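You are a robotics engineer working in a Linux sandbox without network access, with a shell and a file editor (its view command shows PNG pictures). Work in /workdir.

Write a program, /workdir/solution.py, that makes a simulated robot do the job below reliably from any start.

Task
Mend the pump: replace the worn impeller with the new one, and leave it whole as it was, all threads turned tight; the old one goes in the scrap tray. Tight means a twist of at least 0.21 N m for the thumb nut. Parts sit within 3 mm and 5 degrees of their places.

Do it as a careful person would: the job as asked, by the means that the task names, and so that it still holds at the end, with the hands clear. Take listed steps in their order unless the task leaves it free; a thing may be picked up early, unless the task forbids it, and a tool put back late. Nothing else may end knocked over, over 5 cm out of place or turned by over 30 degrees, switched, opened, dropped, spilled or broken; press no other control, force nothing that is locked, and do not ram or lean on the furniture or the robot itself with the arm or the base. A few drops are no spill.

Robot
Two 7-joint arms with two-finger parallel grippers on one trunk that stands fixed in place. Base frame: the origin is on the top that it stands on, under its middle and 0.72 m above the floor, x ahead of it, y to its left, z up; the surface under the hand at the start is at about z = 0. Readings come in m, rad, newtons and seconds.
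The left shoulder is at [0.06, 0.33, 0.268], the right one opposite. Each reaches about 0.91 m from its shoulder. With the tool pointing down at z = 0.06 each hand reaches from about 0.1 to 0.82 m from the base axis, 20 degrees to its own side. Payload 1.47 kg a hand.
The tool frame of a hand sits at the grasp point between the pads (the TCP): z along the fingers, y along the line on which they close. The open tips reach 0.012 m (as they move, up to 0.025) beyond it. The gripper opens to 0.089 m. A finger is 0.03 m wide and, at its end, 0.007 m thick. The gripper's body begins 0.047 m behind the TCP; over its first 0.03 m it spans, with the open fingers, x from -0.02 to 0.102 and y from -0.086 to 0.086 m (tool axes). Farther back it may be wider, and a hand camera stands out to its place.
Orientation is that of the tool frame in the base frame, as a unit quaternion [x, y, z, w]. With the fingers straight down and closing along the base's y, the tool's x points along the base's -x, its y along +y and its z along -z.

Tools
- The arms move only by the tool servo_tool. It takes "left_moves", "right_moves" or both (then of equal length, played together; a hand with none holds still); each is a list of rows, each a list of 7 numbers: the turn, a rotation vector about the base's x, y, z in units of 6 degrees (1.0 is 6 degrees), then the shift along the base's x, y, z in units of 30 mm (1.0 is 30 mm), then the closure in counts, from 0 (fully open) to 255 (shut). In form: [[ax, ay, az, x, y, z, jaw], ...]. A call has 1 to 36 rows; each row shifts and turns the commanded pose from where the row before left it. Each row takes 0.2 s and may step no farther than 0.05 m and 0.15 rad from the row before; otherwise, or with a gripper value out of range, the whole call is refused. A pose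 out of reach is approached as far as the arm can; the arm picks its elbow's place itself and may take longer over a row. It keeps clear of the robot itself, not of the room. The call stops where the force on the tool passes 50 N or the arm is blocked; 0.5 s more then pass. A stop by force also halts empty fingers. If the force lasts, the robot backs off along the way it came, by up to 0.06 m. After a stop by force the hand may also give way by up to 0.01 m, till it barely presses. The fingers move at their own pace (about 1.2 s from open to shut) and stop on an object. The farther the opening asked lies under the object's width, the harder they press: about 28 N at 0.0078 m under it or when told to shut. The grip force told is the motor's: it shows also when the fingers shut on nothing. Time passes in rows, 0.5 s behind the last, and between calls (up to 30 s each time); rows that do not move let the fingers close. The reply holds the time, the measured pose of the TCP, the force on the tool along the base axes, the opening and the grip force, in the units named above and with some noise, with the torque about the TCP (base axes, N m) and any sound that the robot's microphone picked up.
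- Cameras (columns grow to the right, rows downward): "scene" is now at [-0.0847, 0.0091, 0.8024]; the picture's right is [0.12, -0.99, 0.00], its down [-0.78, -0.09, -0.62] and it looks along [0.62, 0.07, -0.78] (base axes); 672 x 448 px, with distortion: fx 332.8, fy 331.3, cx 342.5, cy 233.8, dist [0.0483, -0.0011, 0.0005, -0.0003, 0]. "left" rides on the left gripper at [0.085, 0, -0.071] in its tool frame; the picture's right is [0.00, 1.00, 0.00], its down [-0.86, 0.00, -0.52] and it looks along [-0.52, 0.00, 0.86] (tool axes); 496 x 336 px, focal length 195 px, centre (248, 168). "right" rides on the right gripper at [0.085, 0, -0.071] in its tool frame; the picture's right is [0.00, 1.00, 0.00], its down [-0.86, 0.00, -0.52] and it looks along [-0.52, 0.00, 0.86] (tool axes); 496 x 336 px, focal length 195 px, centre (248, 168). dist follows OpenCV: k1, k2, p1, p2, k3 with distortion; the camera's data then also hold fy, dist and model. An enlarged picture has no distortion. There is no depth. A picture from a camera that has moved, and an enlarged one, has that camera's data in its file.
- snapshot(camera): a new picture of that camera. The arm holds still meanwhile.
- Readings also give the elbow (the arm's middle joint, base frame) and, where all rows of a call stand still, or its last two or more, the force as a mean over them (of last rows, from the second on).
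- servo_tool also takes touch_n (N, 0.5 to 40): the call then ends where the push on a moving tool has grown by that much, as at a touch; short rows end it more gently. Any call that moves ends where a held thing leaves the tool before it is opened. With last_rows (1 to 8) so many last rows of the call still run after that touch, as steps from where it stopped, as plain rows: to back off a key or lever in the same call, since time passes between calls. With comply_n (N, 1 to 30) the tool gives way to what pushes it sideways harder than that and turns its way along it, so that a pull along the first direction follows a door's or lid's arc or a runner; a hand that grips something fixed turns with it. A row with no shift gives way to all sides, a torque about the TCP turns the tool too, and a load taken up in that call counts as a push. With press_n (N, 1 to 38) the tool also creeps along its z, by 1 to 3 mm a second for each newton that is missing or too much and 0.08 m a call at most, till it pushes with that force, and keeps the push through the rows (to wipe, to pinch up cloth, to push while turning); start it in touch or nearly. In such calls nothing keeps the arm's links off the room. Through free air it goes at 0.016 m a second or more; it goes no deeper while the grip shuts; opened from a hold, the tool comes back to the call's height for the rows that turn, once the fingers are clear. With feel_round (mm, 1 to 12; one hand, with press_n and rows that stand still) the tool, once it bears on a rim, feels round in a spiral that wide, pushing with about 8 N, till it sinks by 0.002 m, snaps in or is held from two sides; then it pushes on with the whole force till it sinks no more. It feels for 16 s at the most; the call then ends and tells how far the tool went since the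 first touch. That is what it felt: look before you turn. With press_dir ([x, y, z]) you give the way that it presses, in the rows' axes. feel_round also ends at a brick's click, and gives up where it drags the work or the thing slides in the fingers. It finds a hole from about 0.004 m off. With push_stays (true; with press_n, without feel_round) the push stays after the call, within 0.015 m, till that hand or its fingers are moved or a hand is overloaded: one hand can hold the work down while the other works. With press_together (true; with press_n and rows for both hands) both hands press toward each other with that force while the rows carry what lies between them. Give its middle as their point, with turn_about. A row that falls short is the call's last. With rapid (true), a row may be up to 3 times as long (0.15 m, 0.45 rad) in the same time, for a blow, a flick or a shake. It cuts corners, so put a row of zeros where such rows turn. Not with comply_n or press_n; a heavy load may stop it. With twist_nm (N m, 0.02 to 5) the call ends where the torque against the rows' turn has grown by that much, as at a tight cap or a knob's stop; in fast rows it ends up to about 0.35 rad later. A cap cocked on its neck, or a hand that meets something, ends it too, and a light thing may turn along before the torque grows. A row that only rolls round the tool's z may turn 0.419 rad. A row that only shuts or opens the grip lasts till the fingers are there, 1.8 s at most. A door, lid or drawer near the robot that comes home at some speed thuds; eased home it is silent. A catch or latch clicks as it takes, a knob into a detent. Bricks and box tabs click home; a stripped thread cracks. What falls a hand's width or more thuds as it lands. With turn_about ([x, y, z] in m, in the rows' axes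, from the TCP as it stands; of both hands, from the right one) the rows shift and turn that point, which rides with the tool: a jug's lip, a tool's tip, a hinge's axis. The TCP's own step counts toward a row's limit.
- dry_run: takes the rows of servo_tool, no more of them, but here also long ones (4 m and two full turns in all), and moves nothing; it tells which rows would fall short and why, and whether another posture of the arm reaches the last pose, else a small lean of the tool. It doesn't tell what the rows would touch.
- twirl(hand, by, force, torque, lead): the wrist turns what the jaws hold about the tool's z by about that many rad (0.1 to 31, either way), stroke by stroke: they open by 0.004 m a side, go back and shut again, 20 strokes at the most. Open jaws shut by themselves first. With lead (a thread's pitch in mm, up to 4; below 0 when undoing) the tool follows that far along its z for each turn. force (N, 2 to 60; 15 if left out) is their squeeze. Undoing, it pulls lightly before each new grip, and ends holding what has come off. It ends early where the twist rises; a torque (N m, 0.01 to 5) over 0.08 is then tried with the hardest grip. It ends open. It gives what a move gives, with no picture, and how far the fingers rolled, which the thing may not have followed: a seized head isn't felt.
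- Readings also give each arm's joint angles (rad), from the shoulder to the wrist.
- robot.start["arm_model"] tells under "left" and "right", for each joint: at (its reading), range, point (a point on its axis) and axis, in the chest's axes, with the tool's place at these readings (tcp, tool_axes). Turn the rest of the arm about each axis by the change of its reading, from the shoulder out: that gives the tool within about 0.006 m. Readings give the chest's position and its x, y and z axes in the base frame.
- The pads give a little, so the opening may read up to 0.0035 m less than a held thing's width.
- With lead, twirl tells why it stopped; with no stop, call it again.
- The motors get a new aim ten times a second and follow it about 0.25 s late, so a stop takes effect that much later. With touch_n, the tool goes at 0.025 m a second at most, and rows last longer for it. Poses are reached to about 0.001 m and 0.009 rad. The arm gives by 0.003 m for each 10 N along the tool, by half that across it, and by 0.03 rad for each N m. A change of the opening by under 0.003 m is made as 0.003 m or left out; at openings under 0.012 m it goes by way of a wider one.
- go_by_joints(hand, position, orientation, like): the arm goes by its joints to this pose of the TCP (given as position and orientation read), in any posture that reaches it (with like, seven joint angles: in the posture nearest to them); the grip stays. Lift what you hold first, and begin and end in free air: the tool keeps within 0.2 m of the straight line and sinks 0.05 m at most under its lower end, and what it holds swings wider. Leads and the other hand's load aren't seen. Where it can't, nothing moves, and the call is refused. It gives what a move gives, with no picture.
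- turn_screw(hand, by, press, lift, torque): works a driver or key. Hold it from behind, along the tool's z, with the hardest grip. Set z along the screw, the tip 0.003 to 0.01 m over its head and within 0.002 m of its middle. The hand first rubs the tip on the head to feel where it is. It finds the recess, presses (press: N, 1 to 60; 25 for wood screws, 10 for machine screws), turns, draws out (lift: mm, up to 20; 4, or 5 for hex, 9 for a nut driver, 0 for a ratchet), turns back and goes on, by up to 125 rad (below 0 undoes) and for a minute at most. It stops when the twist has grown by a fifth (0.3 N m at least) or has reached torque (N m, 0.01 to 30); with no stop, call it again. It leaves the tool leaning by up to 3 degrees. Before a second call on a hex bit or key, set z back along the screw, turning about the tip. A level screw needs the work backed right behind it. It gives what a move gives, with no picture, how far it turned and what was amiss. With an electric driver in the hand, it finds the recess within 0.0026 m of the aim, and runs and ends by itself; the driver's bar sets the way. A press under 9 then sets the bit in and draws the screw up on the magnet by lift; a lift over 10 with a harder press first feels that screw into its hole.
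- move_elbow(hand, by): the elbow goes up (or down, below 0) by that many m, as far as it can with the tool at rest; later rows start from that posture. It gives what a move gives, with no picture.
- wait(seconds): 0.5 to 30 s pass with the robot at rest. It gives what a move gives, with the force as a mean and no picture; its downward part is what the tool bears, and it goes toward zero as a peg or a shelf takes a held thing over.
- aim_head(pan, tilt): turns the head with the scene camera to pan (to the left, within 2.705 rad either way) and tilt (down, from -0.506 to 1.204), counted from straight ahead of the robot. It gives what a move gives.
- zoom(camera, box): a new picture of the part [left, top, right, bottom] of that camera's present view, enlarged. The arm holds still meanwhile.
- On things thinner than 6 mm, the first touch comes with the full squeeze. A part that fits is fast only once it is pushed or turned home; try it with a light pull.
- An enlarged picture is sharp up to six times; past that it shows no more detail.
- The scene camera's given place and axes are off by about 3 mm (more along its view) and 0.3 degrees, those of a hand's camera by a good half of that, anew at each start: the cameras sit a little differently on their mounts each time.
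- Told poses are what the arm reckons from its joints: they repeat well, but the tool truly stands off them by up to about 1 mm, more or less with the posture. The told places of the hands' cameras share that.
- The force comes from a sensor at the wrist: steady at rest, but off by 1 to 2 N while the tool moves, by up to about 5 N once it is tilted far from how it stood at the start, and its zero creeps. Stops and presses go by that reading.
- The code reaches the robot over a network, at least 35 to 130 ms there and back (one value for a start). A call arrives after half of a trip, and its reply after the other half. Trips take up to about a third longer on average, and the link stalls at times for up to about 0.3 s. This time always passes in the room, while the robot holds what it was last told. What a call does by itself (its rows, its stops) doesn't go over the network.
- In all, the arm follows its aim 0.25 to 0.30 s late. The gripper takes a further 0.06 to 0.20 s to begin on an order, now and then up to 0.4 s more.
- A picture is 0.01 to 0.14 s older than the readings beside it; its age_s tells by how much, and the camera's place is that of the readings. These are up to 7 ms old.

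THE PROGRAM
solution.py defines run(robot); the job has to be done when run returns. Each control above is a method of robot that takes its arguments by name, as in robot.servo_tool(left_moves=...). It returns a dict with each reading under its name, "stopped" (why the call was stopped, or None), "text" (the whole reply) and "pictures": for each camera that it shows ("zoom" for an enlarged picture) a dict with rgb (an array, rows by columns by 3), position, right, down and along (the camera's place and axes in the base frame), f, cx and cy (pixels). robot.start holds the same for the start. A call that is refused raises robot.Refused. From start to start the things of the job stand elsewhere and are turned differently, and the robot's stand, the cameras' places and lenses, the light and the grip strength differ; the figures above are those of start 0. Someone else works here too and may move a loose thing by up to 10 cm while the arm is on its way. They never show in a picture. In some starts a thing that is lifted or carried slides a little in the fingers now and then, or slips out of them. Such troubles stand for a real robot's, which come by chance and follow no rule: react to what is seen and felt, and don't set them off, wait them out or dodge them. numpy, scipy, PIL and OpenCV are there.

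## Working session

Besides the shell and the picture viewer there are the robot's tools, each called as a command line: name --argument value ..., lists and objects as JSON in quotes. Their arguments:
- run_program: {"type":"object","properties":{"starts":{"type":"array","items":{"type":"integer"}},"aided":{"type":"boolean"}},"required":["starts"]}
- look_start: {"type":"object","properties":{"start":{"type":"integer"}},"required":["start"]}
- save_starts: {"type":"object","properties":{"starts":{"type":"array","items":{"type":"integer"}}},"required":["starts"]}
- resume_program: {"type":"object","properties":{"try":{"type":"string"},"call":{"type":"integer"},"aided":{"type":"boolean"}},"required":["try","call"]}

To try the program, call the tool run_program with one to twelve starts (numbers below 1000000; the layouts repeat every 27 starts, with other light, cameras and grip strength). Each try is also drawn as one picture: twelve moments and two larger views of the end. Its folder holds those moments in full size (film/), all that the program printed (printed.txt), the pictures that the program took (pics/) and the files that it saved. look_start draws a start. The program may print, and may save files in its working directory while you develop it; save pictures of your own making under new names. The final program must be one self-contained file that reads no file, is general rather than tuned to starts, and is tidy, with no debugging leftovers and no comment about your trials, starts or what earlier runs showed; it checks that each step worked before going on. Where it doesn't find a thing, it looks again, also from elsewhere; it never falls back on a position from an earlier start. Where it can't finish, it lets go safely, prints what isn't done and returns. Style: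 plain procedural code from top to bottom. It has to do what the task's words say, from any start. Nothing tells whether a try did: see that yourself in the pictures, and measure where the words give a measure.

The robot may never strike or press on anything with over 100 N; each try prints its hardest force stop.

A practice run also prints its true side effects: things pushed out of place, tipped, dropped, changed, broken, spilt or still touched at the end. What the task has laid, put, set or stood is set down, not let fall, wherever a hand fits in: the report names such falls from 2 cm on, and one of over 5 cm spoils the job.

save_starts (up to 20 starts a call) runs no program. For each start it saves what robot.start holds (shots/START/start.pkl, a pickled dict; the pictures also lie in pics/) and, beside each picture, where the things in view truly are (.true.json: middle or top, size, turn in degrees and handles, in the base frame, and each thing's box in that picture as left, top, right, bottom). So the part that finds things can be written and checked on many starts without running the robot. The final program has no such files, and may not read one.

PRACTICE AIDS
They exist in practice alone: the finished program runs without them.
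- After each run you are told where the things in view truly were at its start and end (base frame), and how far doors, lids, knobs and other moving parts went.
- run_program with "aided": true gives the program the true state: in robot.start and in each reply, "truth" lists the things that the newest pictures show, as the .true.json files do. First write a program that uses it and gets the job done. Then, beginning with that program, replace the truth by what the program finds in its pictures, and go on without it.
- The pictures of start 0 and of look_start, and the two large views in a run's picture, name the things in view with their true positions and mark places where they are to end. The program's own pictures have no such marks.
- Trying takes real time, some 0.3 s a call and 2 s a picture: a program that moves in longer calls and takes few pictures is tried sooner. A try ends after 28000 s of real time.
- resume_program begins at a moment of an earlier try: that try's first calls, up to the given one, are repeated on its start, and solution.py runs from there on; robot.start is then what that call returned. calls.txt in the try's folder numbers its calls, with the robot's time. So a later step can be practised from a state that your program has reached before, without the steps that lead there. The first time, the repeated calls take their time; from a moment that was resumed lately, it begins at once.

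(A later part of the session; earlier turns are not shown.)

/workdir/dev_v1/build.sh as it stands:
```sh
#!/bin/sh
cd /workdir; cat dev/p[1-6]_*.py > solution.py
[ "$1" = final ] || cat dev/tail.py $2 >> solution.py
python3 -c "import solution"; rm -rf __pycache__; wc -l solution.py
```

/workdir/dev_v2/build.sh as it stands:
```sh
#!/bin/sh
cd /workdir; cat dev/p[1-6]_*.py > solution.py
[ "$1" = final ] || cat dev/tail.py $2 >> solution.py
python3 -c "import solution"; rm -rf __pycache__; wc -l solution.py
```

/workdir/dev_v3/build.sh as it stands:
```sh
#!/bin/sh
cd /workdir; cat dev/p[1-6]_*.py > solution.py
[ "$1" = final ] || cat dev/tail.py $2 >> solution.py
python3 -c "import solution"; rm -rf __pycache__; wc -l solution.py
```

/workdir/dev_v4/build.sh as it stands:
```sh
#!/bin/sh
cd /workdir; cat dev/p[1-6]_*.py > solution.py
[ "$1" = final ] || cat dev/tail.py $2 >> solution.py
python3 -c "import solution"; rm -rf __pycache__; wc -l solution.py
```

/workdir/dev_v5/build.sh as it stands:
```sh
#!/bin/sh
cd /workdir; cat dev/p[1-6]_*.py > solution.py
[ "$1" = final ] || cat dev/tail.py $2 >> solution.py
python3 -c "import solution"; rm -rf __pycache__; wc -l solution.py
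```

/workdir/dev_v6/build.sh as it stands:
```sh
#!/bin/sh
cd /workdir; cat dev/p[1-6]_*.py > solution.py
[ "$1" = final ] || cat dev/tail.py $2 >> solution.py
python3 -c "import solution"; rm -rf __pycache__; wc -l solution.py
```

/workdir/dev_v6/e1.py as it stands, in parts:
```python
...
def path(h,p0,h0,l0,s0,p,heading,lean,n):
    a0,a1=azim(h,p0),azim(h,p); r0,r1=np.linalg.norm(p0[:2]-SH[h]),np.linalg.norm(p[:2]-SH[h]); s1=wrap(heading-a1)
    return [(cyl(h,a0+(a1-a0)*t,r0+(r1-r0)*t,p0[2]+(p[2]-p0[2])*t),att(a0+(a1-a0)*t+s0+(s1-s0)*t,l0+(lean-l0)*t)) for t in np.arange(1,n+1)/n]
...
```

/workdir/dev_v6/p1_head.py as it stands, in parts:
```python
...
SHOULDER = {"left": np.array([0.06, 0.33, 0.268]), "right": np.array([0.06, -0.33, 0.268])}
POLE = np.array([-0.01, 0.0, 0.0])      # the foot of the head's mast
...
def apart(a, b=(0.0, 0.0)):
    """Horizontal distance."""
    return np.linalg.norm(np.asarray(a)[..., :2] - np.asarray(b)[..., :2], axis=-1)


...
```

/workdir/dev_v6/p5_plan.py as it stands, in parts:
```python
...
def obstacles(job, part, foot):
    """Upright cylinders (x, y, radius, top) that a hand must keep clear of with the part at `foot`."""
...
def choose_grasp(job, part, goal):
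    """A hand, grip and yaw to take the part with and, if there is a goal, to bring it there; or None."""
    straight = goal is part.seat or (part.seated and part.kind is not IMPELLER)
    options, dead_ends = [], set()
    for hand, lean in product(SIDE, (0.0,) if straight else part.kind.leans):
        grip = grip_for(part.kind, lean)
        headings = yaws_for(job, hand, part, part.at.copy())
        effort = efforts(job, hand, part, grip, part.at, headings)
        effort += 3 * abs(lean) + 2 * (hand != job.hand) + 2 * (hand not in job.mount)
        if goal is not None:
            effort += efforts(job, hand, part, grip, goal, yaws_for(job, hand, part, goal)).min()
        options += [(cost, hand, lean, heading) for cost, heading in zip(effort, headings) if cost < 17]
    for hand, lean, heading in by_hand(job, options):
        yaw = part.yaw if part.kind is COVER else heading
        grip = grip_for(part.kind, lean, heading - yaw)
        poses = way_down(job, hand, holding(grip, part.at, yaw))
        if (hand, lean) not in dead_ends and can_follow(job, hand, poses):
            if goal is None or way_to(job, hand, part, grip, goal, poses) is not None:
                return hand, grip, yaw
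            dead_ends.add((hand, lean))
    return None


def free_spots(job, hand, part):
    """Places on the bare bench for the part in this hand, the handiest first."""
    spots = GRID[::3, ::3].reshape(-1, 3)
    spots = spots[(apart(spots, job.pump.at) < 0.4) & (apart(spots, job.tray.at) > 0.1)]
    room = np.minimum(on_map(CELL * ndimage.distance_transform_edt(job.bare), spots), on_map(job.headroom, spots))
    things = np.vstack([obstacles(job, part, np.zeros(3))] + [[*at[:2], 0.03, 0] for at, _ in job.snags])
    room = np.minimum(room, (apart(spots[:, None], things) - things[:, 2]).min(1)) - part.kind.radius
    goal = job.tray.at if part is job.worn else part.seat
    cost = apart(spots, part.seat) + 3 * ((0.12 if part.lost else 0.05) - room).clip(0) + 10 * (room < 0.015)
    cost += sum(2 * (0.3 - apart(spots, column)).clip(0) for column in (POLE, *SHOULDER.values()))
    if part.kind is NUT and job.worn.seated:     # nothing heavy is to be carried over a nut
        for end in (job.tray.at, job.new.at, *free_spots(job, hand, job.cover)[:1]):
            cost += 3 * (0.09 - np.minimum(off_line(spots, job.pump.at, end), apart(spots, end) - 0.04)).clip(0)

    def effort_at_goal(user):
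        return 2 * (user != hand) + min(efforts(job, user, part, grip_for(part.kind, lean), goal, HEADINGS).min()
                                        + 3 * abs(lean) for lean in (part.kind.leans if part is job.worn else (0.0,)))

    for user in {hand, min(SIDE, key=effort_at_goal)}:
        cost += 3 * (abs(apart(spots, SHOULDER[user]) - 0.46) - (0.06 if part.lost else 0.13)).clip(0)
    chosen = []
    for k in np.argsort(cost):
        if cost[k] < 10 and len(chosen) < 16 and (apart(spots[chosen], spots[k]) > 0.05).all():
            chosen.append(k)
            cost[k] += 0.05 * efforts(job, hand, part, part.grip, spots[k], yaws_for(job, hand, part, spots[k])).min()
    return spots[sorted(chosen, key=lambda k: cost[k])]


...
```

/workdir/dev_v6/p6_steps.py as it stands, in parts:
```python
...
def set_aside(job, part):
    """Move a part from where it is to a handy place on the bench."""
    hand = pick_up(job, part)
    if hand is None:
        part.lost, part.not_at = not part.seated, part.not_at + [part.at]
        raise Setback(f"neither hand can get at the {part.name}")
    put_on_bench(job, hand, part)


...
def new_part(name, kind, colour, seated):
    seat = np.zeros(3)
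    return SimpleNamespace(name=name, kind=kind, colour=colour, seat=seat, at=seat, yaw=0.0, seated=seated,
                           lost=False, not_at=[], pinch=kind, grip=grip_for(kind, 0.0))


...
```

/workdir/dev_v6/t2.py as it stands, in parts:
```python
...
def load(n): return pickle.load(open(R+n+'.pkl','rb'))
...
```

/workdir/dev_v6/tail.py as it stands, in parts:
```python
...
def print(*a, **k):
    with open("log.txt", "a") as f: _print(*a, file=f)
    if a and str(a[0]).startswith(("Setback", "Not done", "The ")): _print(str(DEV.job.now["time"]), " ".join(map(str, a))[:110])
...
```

run_program --starts '[428,430,431,407,412,416,429,425,415,419,409,424]'

```text
start 428: the program ran to its end; ended at 816 s after 480 calls; force stops 0; side effects: none; picture: runs/050_start428/film.png
truly, at the start (base frame, m): new impeller middle [0.631, 0.174, 0.02], turned 13.0 degrees; pump cover middle [0.55, 0.06, 0.09], turned -180.0 degrees; thumb nut middle [0.618, 0.06, 0.089], turned -180.0 degrees; thumb nut middle [0.482, 0.06, 0.089], turned -180.0 degrees; scrap top [0.766, 0.008, 0.004], turned -83.0 degrees; leaflet middle [0.639, -0.272, 0.133], turned 174.0 degrees
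truly, at the end (base frame, m): pump cover middle [0.551, 0.06, 0.09], turned 180.0 degrees; thumb nut middle [0.618, 0.06, 0.089], turned -29.0 degrees; thumb nut middle [0.482, 0.06, 0.089], turned -9.0 degrees; worn impeller middle [0.77, 0.007, 0.024], turned -165.0 degrees; scrap top [0.766, 0.008, 0.004], turned -83.0 degrees
The pump is mended.

start 430: the program ran to its end; ended at 912 s after 552 calls; force stops 0; side effects: none; picture: runs/050_start430/film.png
truly, at the start (base frame, m): new impeller middle [0.481, 0.227, 0.02], turned -94.0 degrees; pump cover middle [0.5, 0.06, 0.09], turned 180.0 degrees; thumb nut middle [0.568, 0.06, 0.089], turned 180.0 degrees; thumb nut middle [0.432, 0.06, 0.089], turned 180.0 degrees; worn impeller middle [0.5, 0.06, 0.072], turned 180.0 degrees; scrap top [0.72, -0.06, 0.004], turned 180.0 degrees; leaflet middle [0.592, -0.288, 0.133], turned -179.0 degrees; scrap tray middle [0.72, -0.06, 0.018], turned 180.0 degrees
truly, at the end (base frame, m): new impeller middle [0.5, 0.059, 0.072], turned -94.0 degrees; pump cover middle [0.499, 0.06, 0.09], turned 180.0 degrees; thumb nut middle [0.568, 0.06, 0.089], turned -149.0 degrees; thumb nut middle [0.432, 0.06, 0.089], turned -14.0 degrees; worn impeller middle [0.725, -0.06, 0.024], turned -165.0 degrees; scrap top [0.72, -0.06, 0.004], turned 180.0 degrees
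Setback: the fingers missed the new impeller
Setback: the fingers caught on the pump cover
The pump is mended.

start 431: the program ran to its end; ended at 909 s after 525 calls; force stops 0; side effects: none; picture: runs/050_start431/film.png
truly, at the start (base frame, m): new impeller middle [0.502, 0.228, 0.02], turned 25.0 degrees; pump cover middle [0.45, 0.06, 0.09], turned 180.0 degrees; thumb nut middle [0.518, 0.06, 0.089], turned 180.0 degrees; thumb nut middle [0.382, 0.06, 0.089], turned 180.0 degrees; worn impeller middle [0.45, 0.06, 0.072], turned 180.0 degrees; scrap top [0.67, -0.06, 0.004], turned 180.0 degrees; leaflet middle [0.576, -0.291, 0.133], turned 178.0 degrees
truly, at the end (base frame, m): new impeller middle [0.45, 0.06, 0.072], turned 23.0 degrees; pump cover middle [0.45, 0.059, 0.09], turned 180.0 degrees; thumb nut middle [0.518, 0.06, 0.089], turned -151.0 degrees; thumb nut middle [0.382, 0.06, 0.089], turned -14.0 degrees; worn impeller middle [0.673, -0.061, 0.024], turned -180.0 degrees; scrap top [0.67, -0.06, 0.004], turned 180.0 degrees
Setback: the pump cover slipped out of the fingers
Setback: the new impeller slipped out of the fingers
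The pump is mended.

start 407: the program ran to its end; ended at 879 s after 628 calls; force stops 0; side effects: none; picture: runs/050_start407/film.png
truly, at the start (base frame, m): new impeller middle [0.09, 0.17, 0.02], turned 156.0 degrees; pump cover middle [0.24, 0.05, 0.09], turned -90.0 degrees; thumb nut middle [0.24, 0.118, 0.089], turned -90.0 degrees; thumb nut middle [0.24, -0.018, 0.089], turned -90.0 degrees; worn impeller middle [0.24, 0.05, 0.072], turned -90.0 degrees; scrap top [0.297, 0.228, 0.004], turned 166.0 degrees; leaflet middle [0.552, 0.134, 0.133], turned -100.0 degrees; scrap tray middle [0.297, 0.228, 0.018], turned 166.0 degrees
truly, at the end (base frame, m): new impeller middle [0.24, 0.05, 0.072], turned 156.0 degrees; pump cover middle [0.239, 0.05, 0.09], turned -90.0 degrees; thumb nut middle [0.24, 0.118, 0.089], turned -58.0 degrees; thumb nut middle [0.24, -0.018, 0.089], turned 120.0 degrees; worn impeller middle [0.295, 0.232, 0.024], turned -90.0 degrees; scrap top [0.297, 0.228, 0.004], turned 166.0 degrees
Setback: the right hand fell short
The pump is mended.

start 412: the program ran to its end; ended at 1016 s after 582 calls; force stops 0; side effects: none; picture: runs/050_start412/film.png
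truly, at the start (base frame, m): new impeller middle [0.18, 0.316, 0.02], turned -55.0 degrees; pump cover middle [0.311, 0.255, 0.09], turned -135.0 degrees; thumb nut middle [0.359, 0.303, 0.089], turned -135.0 degrees; thumb nut middle [0.263, 0.207, 0.089], turned -135.0 degrees; worn impeller middle [0.311, 0.255, 0.072], turned -135.0 degrees; scrap top [0.472, 0.368, 0.004], turned 89.0 degrees; scrap tray middle [0.472, 0.368, 0.018], turned 89.0 degrees; leaflet middle [0.673, 0.137, 0.133], turned -129.0 degrees
truly, at the end (base frame, m): new impeller middle [0.311, 0.255, 0.072], turned 170.0 degrees; pump cover middle [0.312, 0.254, 0.09], turned -135.0 degrees; thumb nut middle [0.359, 0.303, 0.089], turned 37.0 degrees; thumb nut middle [0.263, 0.207, 0.089], turned 80.0 degrees; worn impeller middle [0.476, 0.37, 0.024], turned -135.0 degrees; scrap top [0.472, 0.368, 0.004], turned 89.0 degrees
Setback: the thumb nut slipped out of the fingers
The pump is mended.

start 416: the program ran to its end; ended at 791 s after 475 calls; force stops 0; side effects: none; picture: runs/050_start416/film.png
truly, at the start (base frame, m): new impeller middle [0.1, 0.108, 0.02], turned 75.0 degrees; pump cover middle [0.19, 0.0, 0.09], turned -90.0 degrees; thumb nut middle [0.19, 0.068, 0.089], turned -90.0 degrees; thumb nut middle [0.19, -0.068, 0.089], turned -90.0 degrees; worn impeller middle [0.19, 0.0, 0.072], turned -90.0 degrees; scrap top [0.263, 0.18, 0.004], turned 33.0 degrees; leaflet middle [0.496, 0.067, 0.133], turned -90.0 degrees; scrap tray middle [0.263, 0.18, 0.018], turned 33.0 degrees
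truly, at the end (base frame, m): new impeller middle [0.19, 0.0, 0.072], turned 74.0 degrees; pump cover middle [0.19, 0.0, 0.09], turned -90.0 degrees; thumb nut middle [0.19, 0.068, 0.089], turned -72.0 degrees; thumb nut middle [0.19, -0.068, 0.089], turned -58.0 degrees; worn impeller middle [0.265, 0.18, 0.024], turned -80.0 degrees; scrap top [0.263, 0.18, 0.004], turned 33.0 degrees
The pump is mended.

start 429: the program ran to its end; ended at 843 s after 619 calls; force stops 0; side effects: none; picture: runs/050_start429/film.png
truly, at the start (base frame, m): new impeller middle [0.262, 0.405, 0.02], turned -11.0 degrees; pump cover middle [0.24, 0.255, 0.09], turned -135.0 degrees; thumb nut middle [0.288, 0.303, 0.089], turned -135.0 degrees; thumb nut middle [0.192, 0.207, 0.089], turned -135.0 degrees; worn impeller middle [0.24, 0.255, 0.072], turned -135.0 degrees; scrap top [0.481, 0.325, 0.004], turned -135.0 degrees; leaflet middle [0.505, 0.085, 0.133], turned -135.0 degrees; scrap tray middle [0.481, 0.325, 0.018], turned -135.0 degrees
truly, at the end (base frame, m): new impeller middle [0.241, 0.254, 0.072], turned -11.0 degrees; pump cover middle [-0.08, 0.184, 0.018], turned -134.0 degrees; thumb nut middle [0.356, 0.17, 0.009], turned 70.0 degrees; thumb nut middle [0.176, 0.049, 0.009], turned 75.0 degrees; worn impeller middle [0.484, 0.33, 0.024], turned -75.0 degrees; scrap top [0.481, 0.325, 0.004], turned -135.0 degrees
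Setback: the pump cover found no firm footing
Setback: neither hand can bring the pump cover to its place
Setback: neither hand can bring the pump cover to its place
Setback: neither hand can bring the pump cover to its place
Setback: neither hand can bring the pump cover to its place
Setback: neither hand can bring the pump cover to its place
Setback: neither hand can bring the pump cover to its place
Setback: neither hand can bring the pump cover to its place
Setback: neither hand can bring the pump cover to its place
Not done: fit the cover; fit and tighten the first nut; fit and tighten the second nut

start 425: the program ran to its end; ended at 838 s after 495 calls; force stops 0; side effects: none; picture: runs/050_start425/film.png
truly, at the start (base frame, m): new impeller middle [0.096, 0.097, 0.02], turned -85.0 degrees; pump cover middle [0.19, 0.0, 0.09], turned -90.0 degrees; thumb nut middle [0.19, 0.068, 0.089], turned -90.0 degrees; thumb nut middle [0.19, -0.068, 0.089], turned -90.0 degrees; worn impeller middle [0.19, 0.0, 0.072], turned -90.0 degrees; scrap top [0.266, 0.172, 0.004], turned -41.0 degrees; leaflet middle [0.522, 0.169, 0.133], turned -89.0 degrees; scrap tray middle [0.266, 0.172, 0.018], turned -41.0 degrees
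truly, at the end (base frame, m): new impeller middle [0.19, 0.0, 0.072], turned -70.0 degrees; pump cover middle [0.19, 0.001, 0.09], turned -90.0 degrees; thumb nut middle [0.19, 0.068, 0.089], turned -133.0 degrees; thumb nut middle [0.19, -0.068, 0.089], turned 93.0 degrees; worn impeller middle [0.265, 0.176, 0.024], turned -90.0 degrees; scrap top [0.266, 0.172, 0.004], turned -41.0 degrees
The pump is mended.

start 415: the program ran to its end; ended at 844 s after 471 calls; force stops 0; side effects: none; picture: runs/050_start415/film.png
truly, at the start (base frame, m): new impeller middle [0.752, 0.2, 0.02], turned -113.0 degrees; pump cover middle [0.55, 0.06, 0.09], turned 180.0 degrees; thumb nut middle [0.618, 0.06, 0.089], turned 180.0 degrees; thumb nut middle [0.482, 0.06, 0.089], turned 180.0 degrees; scrap top [0.77, -0.06, 0.004], turned 180.0 degrees; leaflet middle [0.662, -0.273, 0.133], turned 179.0 degrees
truly, at the end (base frame, m): new impeller middle [0.55, 0.06, 0.072], turned -109.0 degrees; pump cover middle [0.55, 0.06, 0.09], turned -180.0 degrees; thumb nut middle [0.618, 0.06, 0.089], turned -151.0 degrees; thumb nut middle [0.482, 0.06, 0.089], turned -9.0 degrees; worn impeller middle [0.774, -0.061, 0.024], turned -165.0 degrees; scrap top [0.77, -0.06, 0.004], turned 180.0 degrees
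The pump is mended.

start 419: the program ran to its end; ended at 888 s after 496 calls; force stops 0; side effects: none; picture: runs/050_start419/film.png
truly, at the start (base frame, m): new impeller middle [0.496, -0.266, 0.02], turned -161.0 degrees; pump cover middle [0.29, -0.276, 0.09], turned 135.0 degrees; thumb nut middle [0.338, -0.324, 0.089], turned 135.0 degrees; thumb nut middle [0.242, -0.228, 0.089], turned 135.0 degrees; worn impeller middle [0.29, -0.276, 0.072], turned 135.0 degrees; scrap top [0.361, -0.516, 0.004], turned 135.0 degrees; scrap tray middle [0.361, -0.516, 0.018], turned 135.0 degrees; leaflet middle [0.199, -0.649, 0.133], turned 131.0 degrees
truly, at the end (base frame, m): new impeller middle [0.29, -0.276, 0.072], turned -162.0 degrees; pump cover middle [0.29, -0.275, 0.09], turned 135.0 degrees; thumb nut middle [0.338, -0.324, 0.089], turned 6.0 degrees; thumb nut middle [0.242, -0.228, 0.089], turned -178.0 degrees
truly, parts that move: clipper lever turns from -45 (shut) to 8 (open) degrees: -45 at the start, -45 to -45 on the way, -45 at the end
The pump is mended.

start 409: the program ran to its end; ended at 844 s after 481 calls; force stops 0; side effects: none; picture: runs/050_start409/film.png
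truly, at the start (base frame, m): new impeller middle [0.389, 0.39, 0.02], turned -81.0 degrees; pump cover middle [0.311, 0.255, 0.09], turned -135.0 degrees; thumb nut middle [0.359, 0.303, 0.089], turned -135.0 degrees; thumb nut middle [0.263, 0.206, 0.089], turned -135.0 degrees; worn impeller middle [0.311, 0.255, 0.072], turned -135.0 degrees; scrap top [0.552, 0.325, 0.004], turned -135.0 degrees; scrap tray middle [0.552, 0.325, 0.018], turned -135.0 degrees; leaflet middle [0.617, 0.105, 0.133], turned -136.0 degrees
truly, at the end (base frame, m): new impeller middle [0.312, 0.255, 0.072], turned -81.0 degrees; pump cover middle [0.312, 0.255, 0.09], turned -135.0 degrees; thumb nut middle [0.359, 0.303, 0.089], turned -165.0 degrees; thumb nut middle [0.263, 0.206, 0.089], turned 55.0 degrees; worn impeller middle [0.551, 0.329, 0.024], turned -74.0 degrees; scrap top [0.552, 0.325, 0.004], turned -135.0 degrees
The pump is mended.

start 424: the program ran to its end; ended at 825 s after 478 calls; force stops 0; side effects: none; picture: runs/050_start424/film.png
truly, at the start (base frame, m): new impeller middle [0.55, 0.164, 0.02], turned -124.0 degrees; pump cover middle [0.55, 0.06, 0.09], turned 180.0 degrees; thumb nut middle [0.618, 0.06, 0.089], turned 180.0 degrees; thumb nut middle [0.482, 0.06, 0.089], turned 180.0 degrees; scrap top [0.751, 0.001, 0.004], turned 161.0 degrees; leaflet middle [0.632, -0.218, 0.133], turned -179.0 degrees
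truly, at the end (base frame, m): new impeller middle [0.55, 0.059, 0.072], turned -124.0 degrees; pump cover middle [0.551, 0.06, 0.09], turned 180.0 degrees; thumb nut middle [0.618, 0.06, 0.089], turned -138.0 degrees; thumb nut middle [0.482, 0.06, 0.089], turned -140.0 degrees; worn impeller middle [0.756, 0.0, 0.024], turned -165.0 degrees; scrap top [0.751, 0.001, 0.004], turned 161.0 degrees
Setback: the fingers missed the thumb nut
The pump is mended.
```

View /workdir/runs/050_start429/film.png

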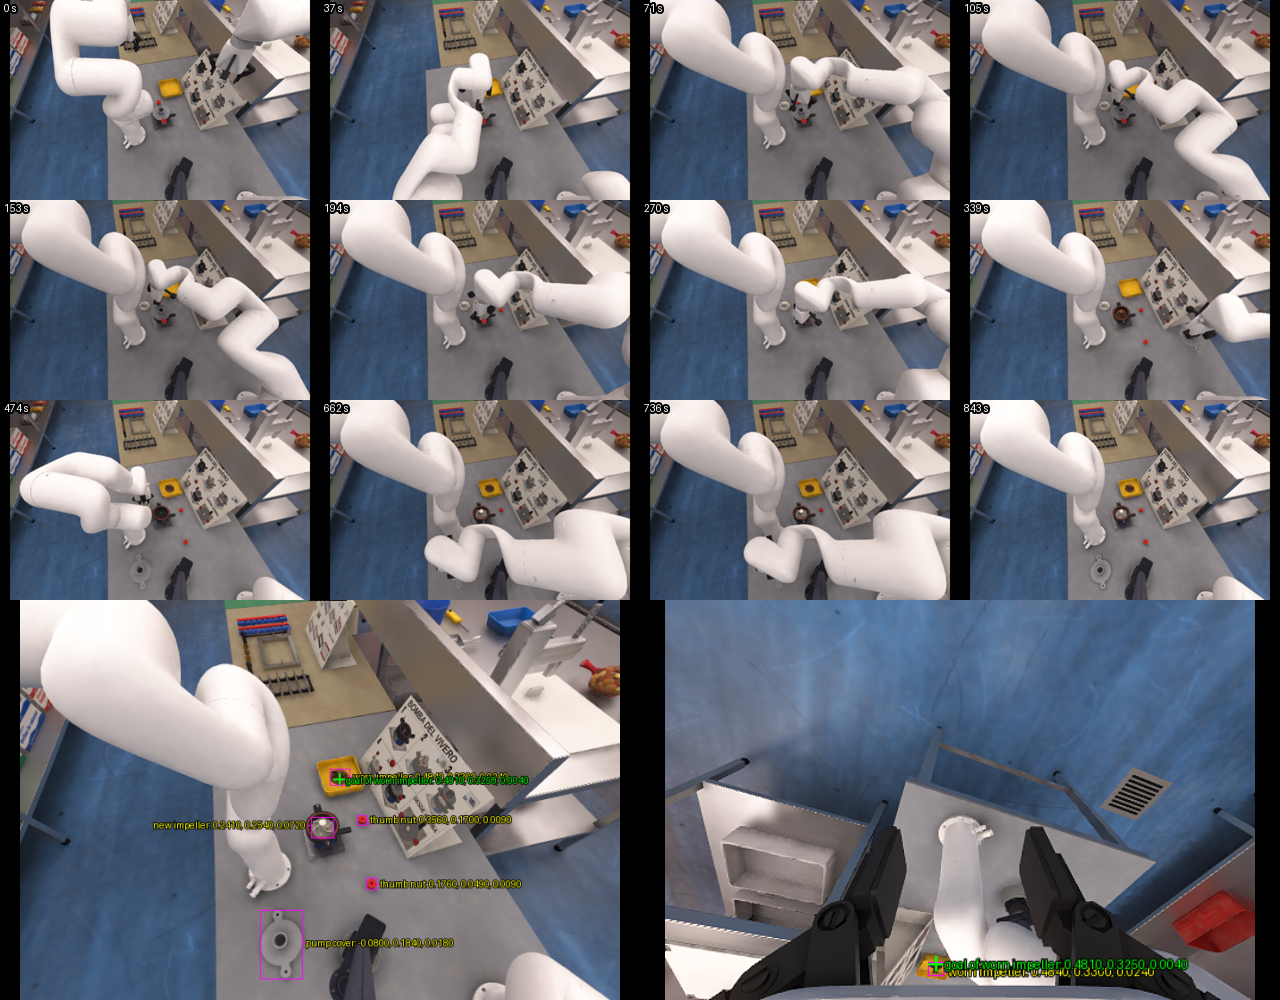

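```bash
cd /workdir; cp solution.py dev_v6/solution_final_050.py; awk '{print $1, $2, $4}' runs/050_start429/calls.txt | grep -v -E "dry_run" | sed -n '150,330p' | awk '{printf "%s:%s:%s ", $1, $2, substr($3,1,5)}'; echo; for f in runs/050_start429/pics/*zoom.json runs/050_start429/pics/*[te].json; do python3 -c "
import json,sys; d=json.load(open('$f')); print('$f'.split('/')[-1][:-5], d['position'], end='; ')"; done
```

```text
176:266.4:servo 177:269.8:servo 178:270.9:servo 179:271.9:servo 180:275.4:servo 181:276.2:servo 182:277.4:servo 183:280.8:servo 184:281.7:servo 185:282.9:servo 187:284.9:servo 189:292.7:servo 190:294.1:servo 191:295.0:move_ 192:297.5:servo 193:299.7:servo 194:300.9:servo 195:303.1:servo 196:303.9:move_ 198:306.8:servo 199:308.0:move_ 200:309.1:wait 201:309.1:zoom 202:310.6:servo 203:312.5:servo 204:313.3:servo 205:314.1:servo 206:314.8:servo 207:317.8:servo 208:318.7:servo 209:320.6:servo 210:322.8:servo 212:324.6:servo 214:330.4:servo 215:333.2:servo 217:339.2:servo 219:346.3:servo 220:347.4:move_ 221:349.9:servo 222:352.3:servo 223:353.5:servo 224:355.6:servo 225:356.8:servo 227:361.2:servo 228:362.1:move_ 230:363.0:move_ 232:369.0:servo 233:369.1:snaps 234:370.6:move_ 236:375.6:servo 237:376.6:wait 238:376.7:zoom 239:378.3:servo 240:380.3:servo 241:381.0:servo 242:381.8:servo 243:382.6:servo 244:385.5:servo 245:386.3:servo 246:387.7:servo 247:388.6:servo 249:395.1:servo 251:396.9:servo 252:399.4:servo 253:401.8:servo 254:403.0:servo 255:405.2:servo 298:409.8:servo 299:417.3:servo 302:424.0:servo 303:425.5:move_ 304:426.5:wait 305:426.6:zoom 306:428.2:servo 307:430.4:servo 308:431.1:servo 309:434.1:servo 310:434.9:servo 311:435.6:servo 312:436.4:servo 313:437.8:servo 314:438.8:servo 315:441.7:servo 316:443.3:servo 318:445.7:servo 320:449.7:servo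 321:449.8:snaps 322:453.9:servo 323:456.1:servo 324:457.3:servo 325:459.5:servo 326:460.8:servo 327:461.9:wait 328:461.9:zoom 329:462.1:snaps 332:464.5:servo 333:465.5:wait 334:465.6:zoom 335:467.2:servo 336:469.2:servo 337:469.9:servo 338:470.7:servo 339:471.5:servo 340:474.4:servo 341:475.2:servo 342:476.0:servo 343:476.7:servo 344:478.1:servo 345:479.1:servo 347:485.5:servo 349:488.3:servo 350:489.3:move_ 351:490.4:wait 352:490.4:zoom 353:491.2:servo 354:492.0:servo 355:492.8:servo 356:497.2:servo 357:498.4:servo 358:500.6:servo 359:501.8:servo 360:503.3:servo 361:504.4:wait 362:504.4:zoom 364:506.7:servo 365:511.4:servo 366:513.9:go_by 367:515.9:move_ 372:524.6:servo 373:529.0:servo 374:530.2:move_ 375:531.3:wait 376:531.3:zoom 377:532.9:servo 378:535.0:servo 379:535.8:servo 380:536.6:servo 381:539.7:servo 382:540.5:servo 383:541.2:servo 384:542.0:servo 385:543.9:servo 386:544.9:servo 388:551.4:servo 390:553.2:servo 391:555.8:servo 392:558.2:servo 393:559.4:servo 394:561.5:servo 398:562.9:servo 400:567.3:servo 405:568.6:servo 406:569.7:wait 407:569.7:zoom 408:571.3:servo 409:573.5:servo 410:574.2:servo 411:577.2:servo 412:578.0:servo 413:578.7:servo 414:579.5:servo 415:580.9:servo 416:581.8:servo 418:589.0:servo 420:590.8:servo 421:593.5:servo 422:595.9:servo 423:597.0:servo 424:599.2:servo 428:600.5:servo 430:604.9:servo 435:606.3:servo 436:607.3:wait 437:607.4:zoom 438:609.0:servo 439:610.9:servo 440:611.7:servo 441:614.7:servo 442:615.4:servo 443:616.2:servo 444:617.0:servo 
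024_zoom [0.2053, 0.1824, 0.2727]; 029_zoom [0.3257, 0.2298, 0.253]; 034_zoom [0.2155, 0.3384, 0.2623]; 056_zoom [0.3147, 0.2126, 0.2687]; 060_zoom [0.2658, 0.3365, 0.2488]; 065_zoom [0.1576, 0.2437, 0.2605]; 071_zoom [0.2894, 0.3889, 0.2465]; 156_zoom [0.2144, 0.2895, 0.246]; 234_zoom [0.3016, 0.3165, 0.2504]; 274_zoom [-0.019, 0.2449, 0.1803]; 344_zoom [0.3375, 0.2001, 0.2172]; 368_zoom [0.5791, 0.3846, 0.1687]; 374_zoom [0.3261, 0.4636, 0.1898]; 393_zoom [0.3025, 0.3148, 0.2164]; 404_zoom [0.3026, 0.3144, 0.2426]; 419_zoom [-0.0199, 0.2472, 0.1786]; 451_zoom [-0.0204, 0.2483, 0.1779]; 482_zoom [-0.0202, 0.2473, 0.1786]; 513_zoom [-0.0198, 0.2466, 0.1778]; 542_zoom [-0.0203, 0.2463, 0.1785]; 573_zoom [-0.0191, 0.2458, 0.178]; 605_zoom [-0.0207, 0.2485, 0.1784]; 641_zoom [-0.0197, 0.2469, 0.1788]; 000_left [0.2817, 0.523, 0.4297]; 000_right [0.3057, 0.0294, 0.4429]; 000_scene [-0.1002, 0.0361, 0.7951]; 011_scene [-0.1002, 0.0362, 0.7951]; 269_right [-0.1394, 0.1547, 0.4193]; 361_left [0.5758, 0.384, 0.1787]; 369_left [0.5791, 0.3846, 0.1686]; 
```

```bash
cd /workdir; dev/build.sh
```

```text
1785 solution.py
```

run_program --starts '[429,430,407]' --aided true

```text
start 429: the program ran to its end; ended at 858 s after 629 calls; force stops 0; side effects: none; picture: runs/051_start429/film.png
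truly, at the start (base frame, m): new impeller middle [0.262, 0.405, 0.02], turned -11.0 degrees; pump cover middle [0.24, 0.255, 0.09], turned -135.0 degrees; thumb nut middle [0.288, 0.303, 0.089], turned -135.0 degrees; thumb nut middle [0.192, 0.207, 0.089], turned -135.0 degrees; worn impeller middle [0.24, 0.255, 0.072], turned -135.0 degrees; scrap top [0.481, 0.325, 0.004], turned -135.0 degrees; leaflet middle [0.505, 0.085, 0.133], turned -135.0 degrees; scrap tray middle [0.481, 0.325, 0.018], turned -135.0 degrees
truly, at the end (base frame, m): new impeller middle [0.241, 0.254, 0.072], turned -10.0 degrees; pump cover middle [-0.079, 0.186, 0.018], turned -135.0 degrees; thumb nut middle [0.355, 0.169, 0.009], turned 71.0 degrees; thumb nut middle [0.175, 0.05, 0.009], turned 76.0 degrees; worn impeller middle [0.48, 0.33, 0.024], turned -75.0 degrees; scrap top [0.481, 0.325, 0.004], turned -135.0 degrees
329.1 Setback: the pump cover found no firm footing
559.4 Setback: neither hand can bring the pump cover to its place
600.1 Setback: neither hand can bring the pump cover to its place
641.7 Setback: neither hand can bring the pump cover to its place
682.3 Setback: neither hand can bring the pump cover to its place
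723.8 Setback: neither hand can bring the pump cover to its place
765.3 Setback: neither hand can bring the pump cover to its place
807.0 Setback: neither hand can bring the pump cover to its place
842.6 Setback: neither hand can bring the pump cover to its place
858.3 Not done: fit the cover; fit and tighten the first nut; fit and tighten the second nut

start 430: the program ran to its end; ended at 787 s after 464 calls; force stops 0; side effects: none; picture: runs/051_start430/film.png
truly, at the start (base frame, m): new impeller middle [0.481, 0.227, 0.02], turned -94.0 degrees; pump cover middle [0.5, 0.06, 0.09], turned 180.0 degrees; thumb nut middle [0.568, 0.06, 0.089], turned 180.0 degrees; thumb nut middle [0.432, 0.06, 0.089], turned 180.0 degrees; worn impeller middle [0.5, 0.06, 0.072], turned 180.0 degrees; scrap top [0.72, -0.06, 0.004], turned 180.0 degrees; leaflet middle [0.592, -0.288, 0.133], turned -179.0 degrees; scrap tray middle [0.72, -0.06, 0.018], turned 180.0 degrees
truly, at the end (base frame, m): pump cover middle [0.501, 0.06, 0.09], turned 180.0 degrees; thumb nut middle [0.568, 0.06, 0.089], turned -148.0 degrees; thumb nut middle [0.432, 0.06, 0.089], turned -15.0 degrees; worn impeller middle [0.725, -0.06, 0.024], turned -165.0 degrees; scrap top [0.72, -0.06, 0.004], turned 180.0 degrees
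787.1 The pump is mended.

start 407: the program ran to its end; ended at 842 s after 557 calls; force stops 0; side effects: none; picture: runs/051_start407/film.png
truly, at the start (base frame, m): new impeller middle [0.09, 0.17, 0.02], turned 156.0 degrees; pump cover middle [0.24, 0.05, 0.09], turned -90.0 degrees; thumb nut middle [0.24, 0.118, 0.089], turned -90.0 degrees; thumb nut middle [0.24, -0.018, 0.089], turned -90.0 degrees; worn impeller middle [0.24, 0.05, 0.072], turned -90.0 degrees; scrap top [0.297, 0.228, 0.004], turned 166.0 degrees; leaflet middle [0.552, 0.134, 0.133], turned -100.0 degrees; scrap tray middle [0.297, 0.228, 0.018], turned 166.0 degrees
truly, at the end (base frame, m): new impeller middle [0.24, 0.05, 0.072], turned 156.0 degrees; pump cover middle [0.239, 0.05, 0.09], turned -90.0 degrees; thumb nut middle [0.24, 0.118, 0.089], turned -54.0 degrees; thumb nut middle [0.24, -0.018, 0.089], turned 140.0 degrees; worn impeller middle [0.295, 0.232, 0.024], turned -90.0 degrees; scrap top [0.297, 0.228, 0.004], turned 166.0 degrees
842.0 The pump is mended.
```

```bash
cd /workdir; sed -n '/== set_aside pump/,/== scrap/p' runs/051_start429/log.txt | cut -c1-220; sed -n '/== refit pump/,/Setback/p' runs/051_start429/log.txt | cut -c1-220; ls runs/051_start429/job*; cat dev/t11.py; ls runs/050_start430/pics | tr '\n' ' '
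```

```text
[ 301.2 #191] == set_aside pump cover dry runs 28
[ 302.1 #193]   choose_grasp ('pump cover', ('right', [0.79, 0.0]))
[ 306.2 #195]    elbow right [188.0, -163.1, 479.0] -> [132.9, -151.1, 494.2] 1.3s None
[ 307.3 #197]   look pump cover v010 at [240.7, 255.5, 72.0] moved [-0.2, -0.1] share 0.89 err [0.7, 0.5, 0.0] true tilt 0 yaw -135.0
[ 329.1 #209]    stop {'touch_n': 4}  [279.3, -130.0, 56.6] [-0.2, -0.4, -1.2] -0.01 0.0381 
Setback: the pump cover found no firm footing
[ 329.1 #209]    true new impeller [0.262, 0.405, 0.02] tilt 0 [0.0, 0.04]
[ 329.1 #209]    true pump cover [0.278, -0.131, 0.035] tilt 1 [0.016, 0.055]
[ 329.1 #209]    true thumb nut [0.355, 0.169, 0.009] tilt 0 [0.0, 0.018]
[ 329.1 #209]    true thumb nut [0.175, 0.05, 0.009] tilt 0 [0.0, 0.018]
[ 329.1 #209]    true worn impeller [0.24, 0.255, 0.072] tilt 0 [0.052, 0.092]
[ 343.3 #214]    elbow right [66.0, -163.1, 514.1] -> [28.1, -173.9, 520.0] 1.2s None
[ 348.2 #216]    stop {'touch_n': 4}  [-80.0, 185.9, 39.3] [0.2, -0.7, 0.6] 0.0 0.0381 
[ 351.5 #218]   let_go ('pump cover', [-80.1, 185.9, -0.1])
      dry: : row 2, 3, 4 (row 2: the arm would meet the other arm; short by 0.087 m and 0.367 rad; another posture of the
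[ 363.2 #225]   snapshot right v011
[ 363.2 #225]   spot_part ('pump cover', 0.99, [-78.1, 183.9, 0.0])
[ 364.6 #227]   choose_grasp ('pump cover', ('right', [0.79, 0.0]))
[ 370.7 #230]   look pump cover v012 at [-79.8, 185.1, 0.0] moved [-1.6, 1.3] share 0.99 err [0.2, 1.1, 0.0] true tilt 0 yaw -135.0
[ 395.6 #244]    stop {'touch_n': 4}  [-80.5, 185.7, 38.9] [-0.2, -0.5, 0.9] 0.0 0.0381 
[ 399.0 #246]   let_go ('pump cover', [-80.6, 185.6, 0.3])
[ 399.0 #246] == scrap worn impeller dry runs 39
[ 497.0 #348] == refit pump cover dry runs 89
[ 510.6 #353]    elbow right [-169.1, -336.8, 457.9] -> [4.1, -267.1, 554.0] 1.7s None
      dry: : row 16, 17, 18 (row 16: the arm would meet the other arm; short by 0.133 m and 0.0 rad; another posture of t
      dry: : row 16, 17, 18, 19, 20 (row 16: the arm would meet the other arm; short by 0.049 m and 0.471 rad; another po
[ 510.6 #356]   choose_grasp ('pump cover', None)
[ 511.9 #357]    elbow right [4.1, -267.1, 554.0] -> [34.0, -273.0, 559.1] 1.3s None
[ 511.9 #358]   choose_grasp ('pump cover', ('right', [0.79, 0.0]))
[ 525.9 #361]    elbow right [85.8, -164.8, 515.2] -> [57.8, -173.8, 522.1] 1.1s None
[ 526.9 #363]   look pump cover v020 at [-80.3, 185.6, 0.0] moved [0.3, -0.0] share 0.99 err [-0.3, 0.6, 0.0] true tilt 0 yaw -135.0
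[ 555.2 #381]    stop {'touch_n': 4}  [-80.3, 185.3, 39.4] [-0.1, 0.4, -0.3] 0.0 0.0381 
[ 558.5 #383]   let_go ('pump cover', [-80.1, 185.6, -0.1])
      dry: : row 6, 7, 8 (row 6: the arm would meet the other arm; short by 0.133 m and 0.0 rad; another posture of the a
      dry: : row 6, 7, 8, 9, 10 (row 6: the arm would meet the other arm; short by 0.049 m and 0.471 rad; another posture
[ 559.4 #387]   choose_grasp ('pump cover', None)
Setback: neither hand can bring the pump cover to its place
runs/051_start429/job_0.pkl
runs/051_start429/job_122.pkl
runs/051_start429/job_191.pkl
runs/051_start429/job_246.pkl
runs/051_start429/job_29.pkl
runs/051_start429/job_320.pkl
runs/051_start429/job_348.pkl
runs/051_start429/job_56.pkl
runs/051_start429/job_622.pkl
runs/051_start429/job_9.pkl
import sys; sys.path.insert(0,'/workdir/dev')
from t10 import *
import cv2
O={}; exec(open('/workdir/runs/037_start270/solution.py').read().split('# ======== development')[0],O)
seen=set(); ims=[]
for d in sorted(glob.glob('runs/0[23][1-9]_start*'))[::-1]:
    fs=sorted(glob.glob(d+'/job_*.pkl'),key=lambda f:int(f.split('_')[-1][:-4]))
    lay=int(d.split('start')[1])%27
    if len(fs)<9 or lay in seen or lay not in (0,2,4,5,7,8,11,13,14,15,20,24): continue
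    seen.add(lay); im=None
    for M,col in ((O,(255,128,0)),(N,(0,0,255))):
        job=next(j for j in (load(M,f) for f in fs[1:]) if j.pump_seen and not j.nuts[0].seated)
        job.nuts[0].at=job.nuts[0].seat; job.nuts[0].seated=True; job.snags=[]
        if im is None: im=cv2.resize(np.stack([job.bare*90+(job.headroom>0)*60]*3,-1).astype(np.uint8),None,fx=2,fy=2,interpolation=0)
        px=lambda p:(int((p[1]+0.85)*400),int((p[0]+0.2)*400))
        for p,r in ((job.pump.at,.053),(job.tray.at,.075),(job.new.at,.036),(M['SHOULDER']['left'],.06),(M['SHOULDER']['right'],.06)): cv2.circle(im,px(p),int(r*400),(255,255,255))
        job.cover.grip=M['grip_for'](job.cover.kind,0.)
        for p in job.nuts+[job.cover]:
            p.grip=M['grip_for'](p.kind,0.); p.seated=False
            p.at=M['free_spots'](job,job.hand,p)[0]; cv2.circle(im,px(p.at),int(min(p.kind.radius,.06)*400)+(M is O),col,2)
    im=np.ascontiguousarray(im[::-1,::-1][100:480,90:600]); cv2.putText(im,f"{lay} {job.hand}",(5,20),0,.7,(0,255,0),2); ims.append(im)
cv2.imwrite('dev/v.png',np.vstack([np.hstack(ims[k:k+4]) for k in (0,4,8)]))
000_left.json 000_left.png 000_right.json 000_right.png 000_scene.json 000_scene.png 013_scene.json 013_scene.png 028_zoom.json 028_zoom.png 033_zoom.json 033_zoom.png 037_zoom.json 037_zoom.png 056_zoom.json 056_zoom.png 061_zoom.json 061_zoom.png 066_zoom.json 066_zoom.png 073_zoom.json 073_zoom.png 153_zoom.json 153_zoom.png 228_zoom.json 228_zoom.png 252_zoom.json 252_zoom.png 271_left.json 271_left.png 278_zoom.json 278_zoom.png 279_left.json 279_left.png 285_zoom.json 285_zoom.png 303_zoom.json 303_zoom.png 308_left.json 308_left.png 314_zoom.json 314_zoom.png 331_zoom.json 331_zoom.png 341_zoom.json 341_zoom.png 346_zoom.json 346_zoom.png 363_zoom.json 363_zoom.png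 382_zoom.json 382_zoom.png 385_left.json 385_left.png 389_zoom.json 389_zoom.png 393_zoom.json 393_zoom.png 399_zoom.json 399_zoom.png 415_zoom.json 415_zoom.png 425_zoom.json 425_zoom.png 430_zoom.json 430_zoom.png 444_zoom.json 444_zoom.png 515_zoom.json 515_zoom.png 520_zoom.json 520_zoom.png 536_zoom.json 536_zoom.png 597_zoom.json 597_zoom.png 
```

```bash
cd /workdir; python3 - <<'E'
import sys; sys.path.insert(0,'/workdir/dev'); from ed import *
sub('p5_plan.py','spots = spots[(apart(spots, job.pump.at) < 0.4) & (apart(spots, job.tray.at) > 0.1)]','spots = spots[(apart(spots, job.pump.at) < 0.6) & (apart(spots, job.tray.at) > 0.1)]')
sub('p5_plan.py','''    things = np.vstack([obstacles(job, part, np.zeros(3))] + [[*at[:2], 0.03, 0] for at, _ in job.snags])
''','''    shunned = part.dead_ends + [at for at, _ in job.snags]
    things = np.vstack([obstacles(job, part, np.zeros(3))] + [[*at[:2], 0.03, 0] for at in shunned])
''')
sub('p5_plan.py','''    cost += sum(2 * (0.3 - apart(spots, column)).clip(0) for column in (POLE, *SHOULDER.values()))
''','''    cost += sum(2 * (0.3 - apart(spots, column)).clip(0) for column in (POLE, *SHOULDER.values()))
    cost += 5 * (SHOULDER[hand][0] + 0.04 - spots[:, 0]).clip(0)     # behind the shoulders, the arms cross
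''')
sub('p6_steps.py','''    if hand is None:
        set_aside(job, part)
''','''    if hand is None:
        part.dead_ends.append(part.at.copy())
        set_aside(job, part)
''')
sub('p6_steps.py','lost=False, not_at=[], pinch=kind,','lost=False, not_at=[], dead_ends=[], pinch=kind,')
sub('p5_plan.py','options, dead_ends = [], set()','options, ruled_out = [], set()')
sub('p5_plan.py','if (hand, lean) not in dead_ends and','if (hand, lean) not in ruled_out and')
sub('p5_plan.py','dead_ends.add((hand, lean))','ruled_out.add((hand, lean))')
E
dev/build.sh; cat > dev/t11.py <<'E'
import sys; sys.path.insert(0,'/workdir/dev')
from t10 import *
import cv2
O={}; exec(open('/workdir/dev_v6/solution_final_050.py').read(),O)
seen=set(); ims=[]
for d in sorted(glob.glob('runs/0[45][18]_start*'))[::-1]:
    fs=sorted(glob.glob(d+'/job_*.pkl'),key=lambda f:int(f.split('_')[-1][:-4]))
    lay=int(d.split('start')[1])%27
    if len(fs)<9 or lay in seen or lay not in (0,2,4,5,7,8,11,13,14,15,20,24): continue
    seen.add(lay); im=None
    for M,col in ((O,(255,128,0)),(N,(0,0,255))):
        job=next(j for j in (load(M,f) for f in fs[1:]) if j.pump_seen and not j.nuts[0].seated)
        job.nuts[0].at=job.nuts[0].seat; job.nuts[0].seated=True; job.snags=[]
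        for p in job.parts: p.dead_ends=[]
        if im is None: im=cv2.resize(np.stack([job.bare*90+(job.headroom>0)*60]*3,-1).astype(np.uint8),None,fx=2,fy=2,interpolation=0)
        px=lambda p:(int((p[1]+0.85)*400),int((p[0]+0.2)*400))
        for p,r in ((job.pump.at,.053),(job.tray.at,.075),(job.new.at,.036),(M['SHOULDER']['left'],.06),(M['SHOULDER']['right'],.06)): cv2.circle(im,px(p),int(r*400),(255,255,255))
        job.cover.grip=M['grip_for'](job.cover.kind,0.)
        for p in job.nuts+[job.cover]:
            p.grip=M['grip_for'](p.kind,0.); p.seated=False
            S=M['free_spots'](job,job.hand,p); p.at=S[0]; cv2.circle(im,px(p.at),int(min(p.kind.radius,.06)*400)+(M is O),col,2)
        if M is N:
            for k,s in enumerate(S[1:6]): cv2.putText(im,str(k+2),px(s),0,.4,(0,255,255),1)
    im=np.ascontiguousarray(im[::-1,::-1][100:480,90:600]); cv2.putText(im,f"{lay} {job.hand}",(5,20),0,.7,(0,255,0),2); ims.append(im)
cv2.imwrite('dev/v.png',cv2.resize(np.vstack([np.hstack(ims[k:k+4]) for k in (0,4,8)]),None,fx=.8,fy=.8,interpolation=cv2.INTER_AREA))
E
time python3 dev/t11.py
```

```text
1788 solution.py
real	0m3.564s
user	0m2.985s
sys	0m0.221s
```

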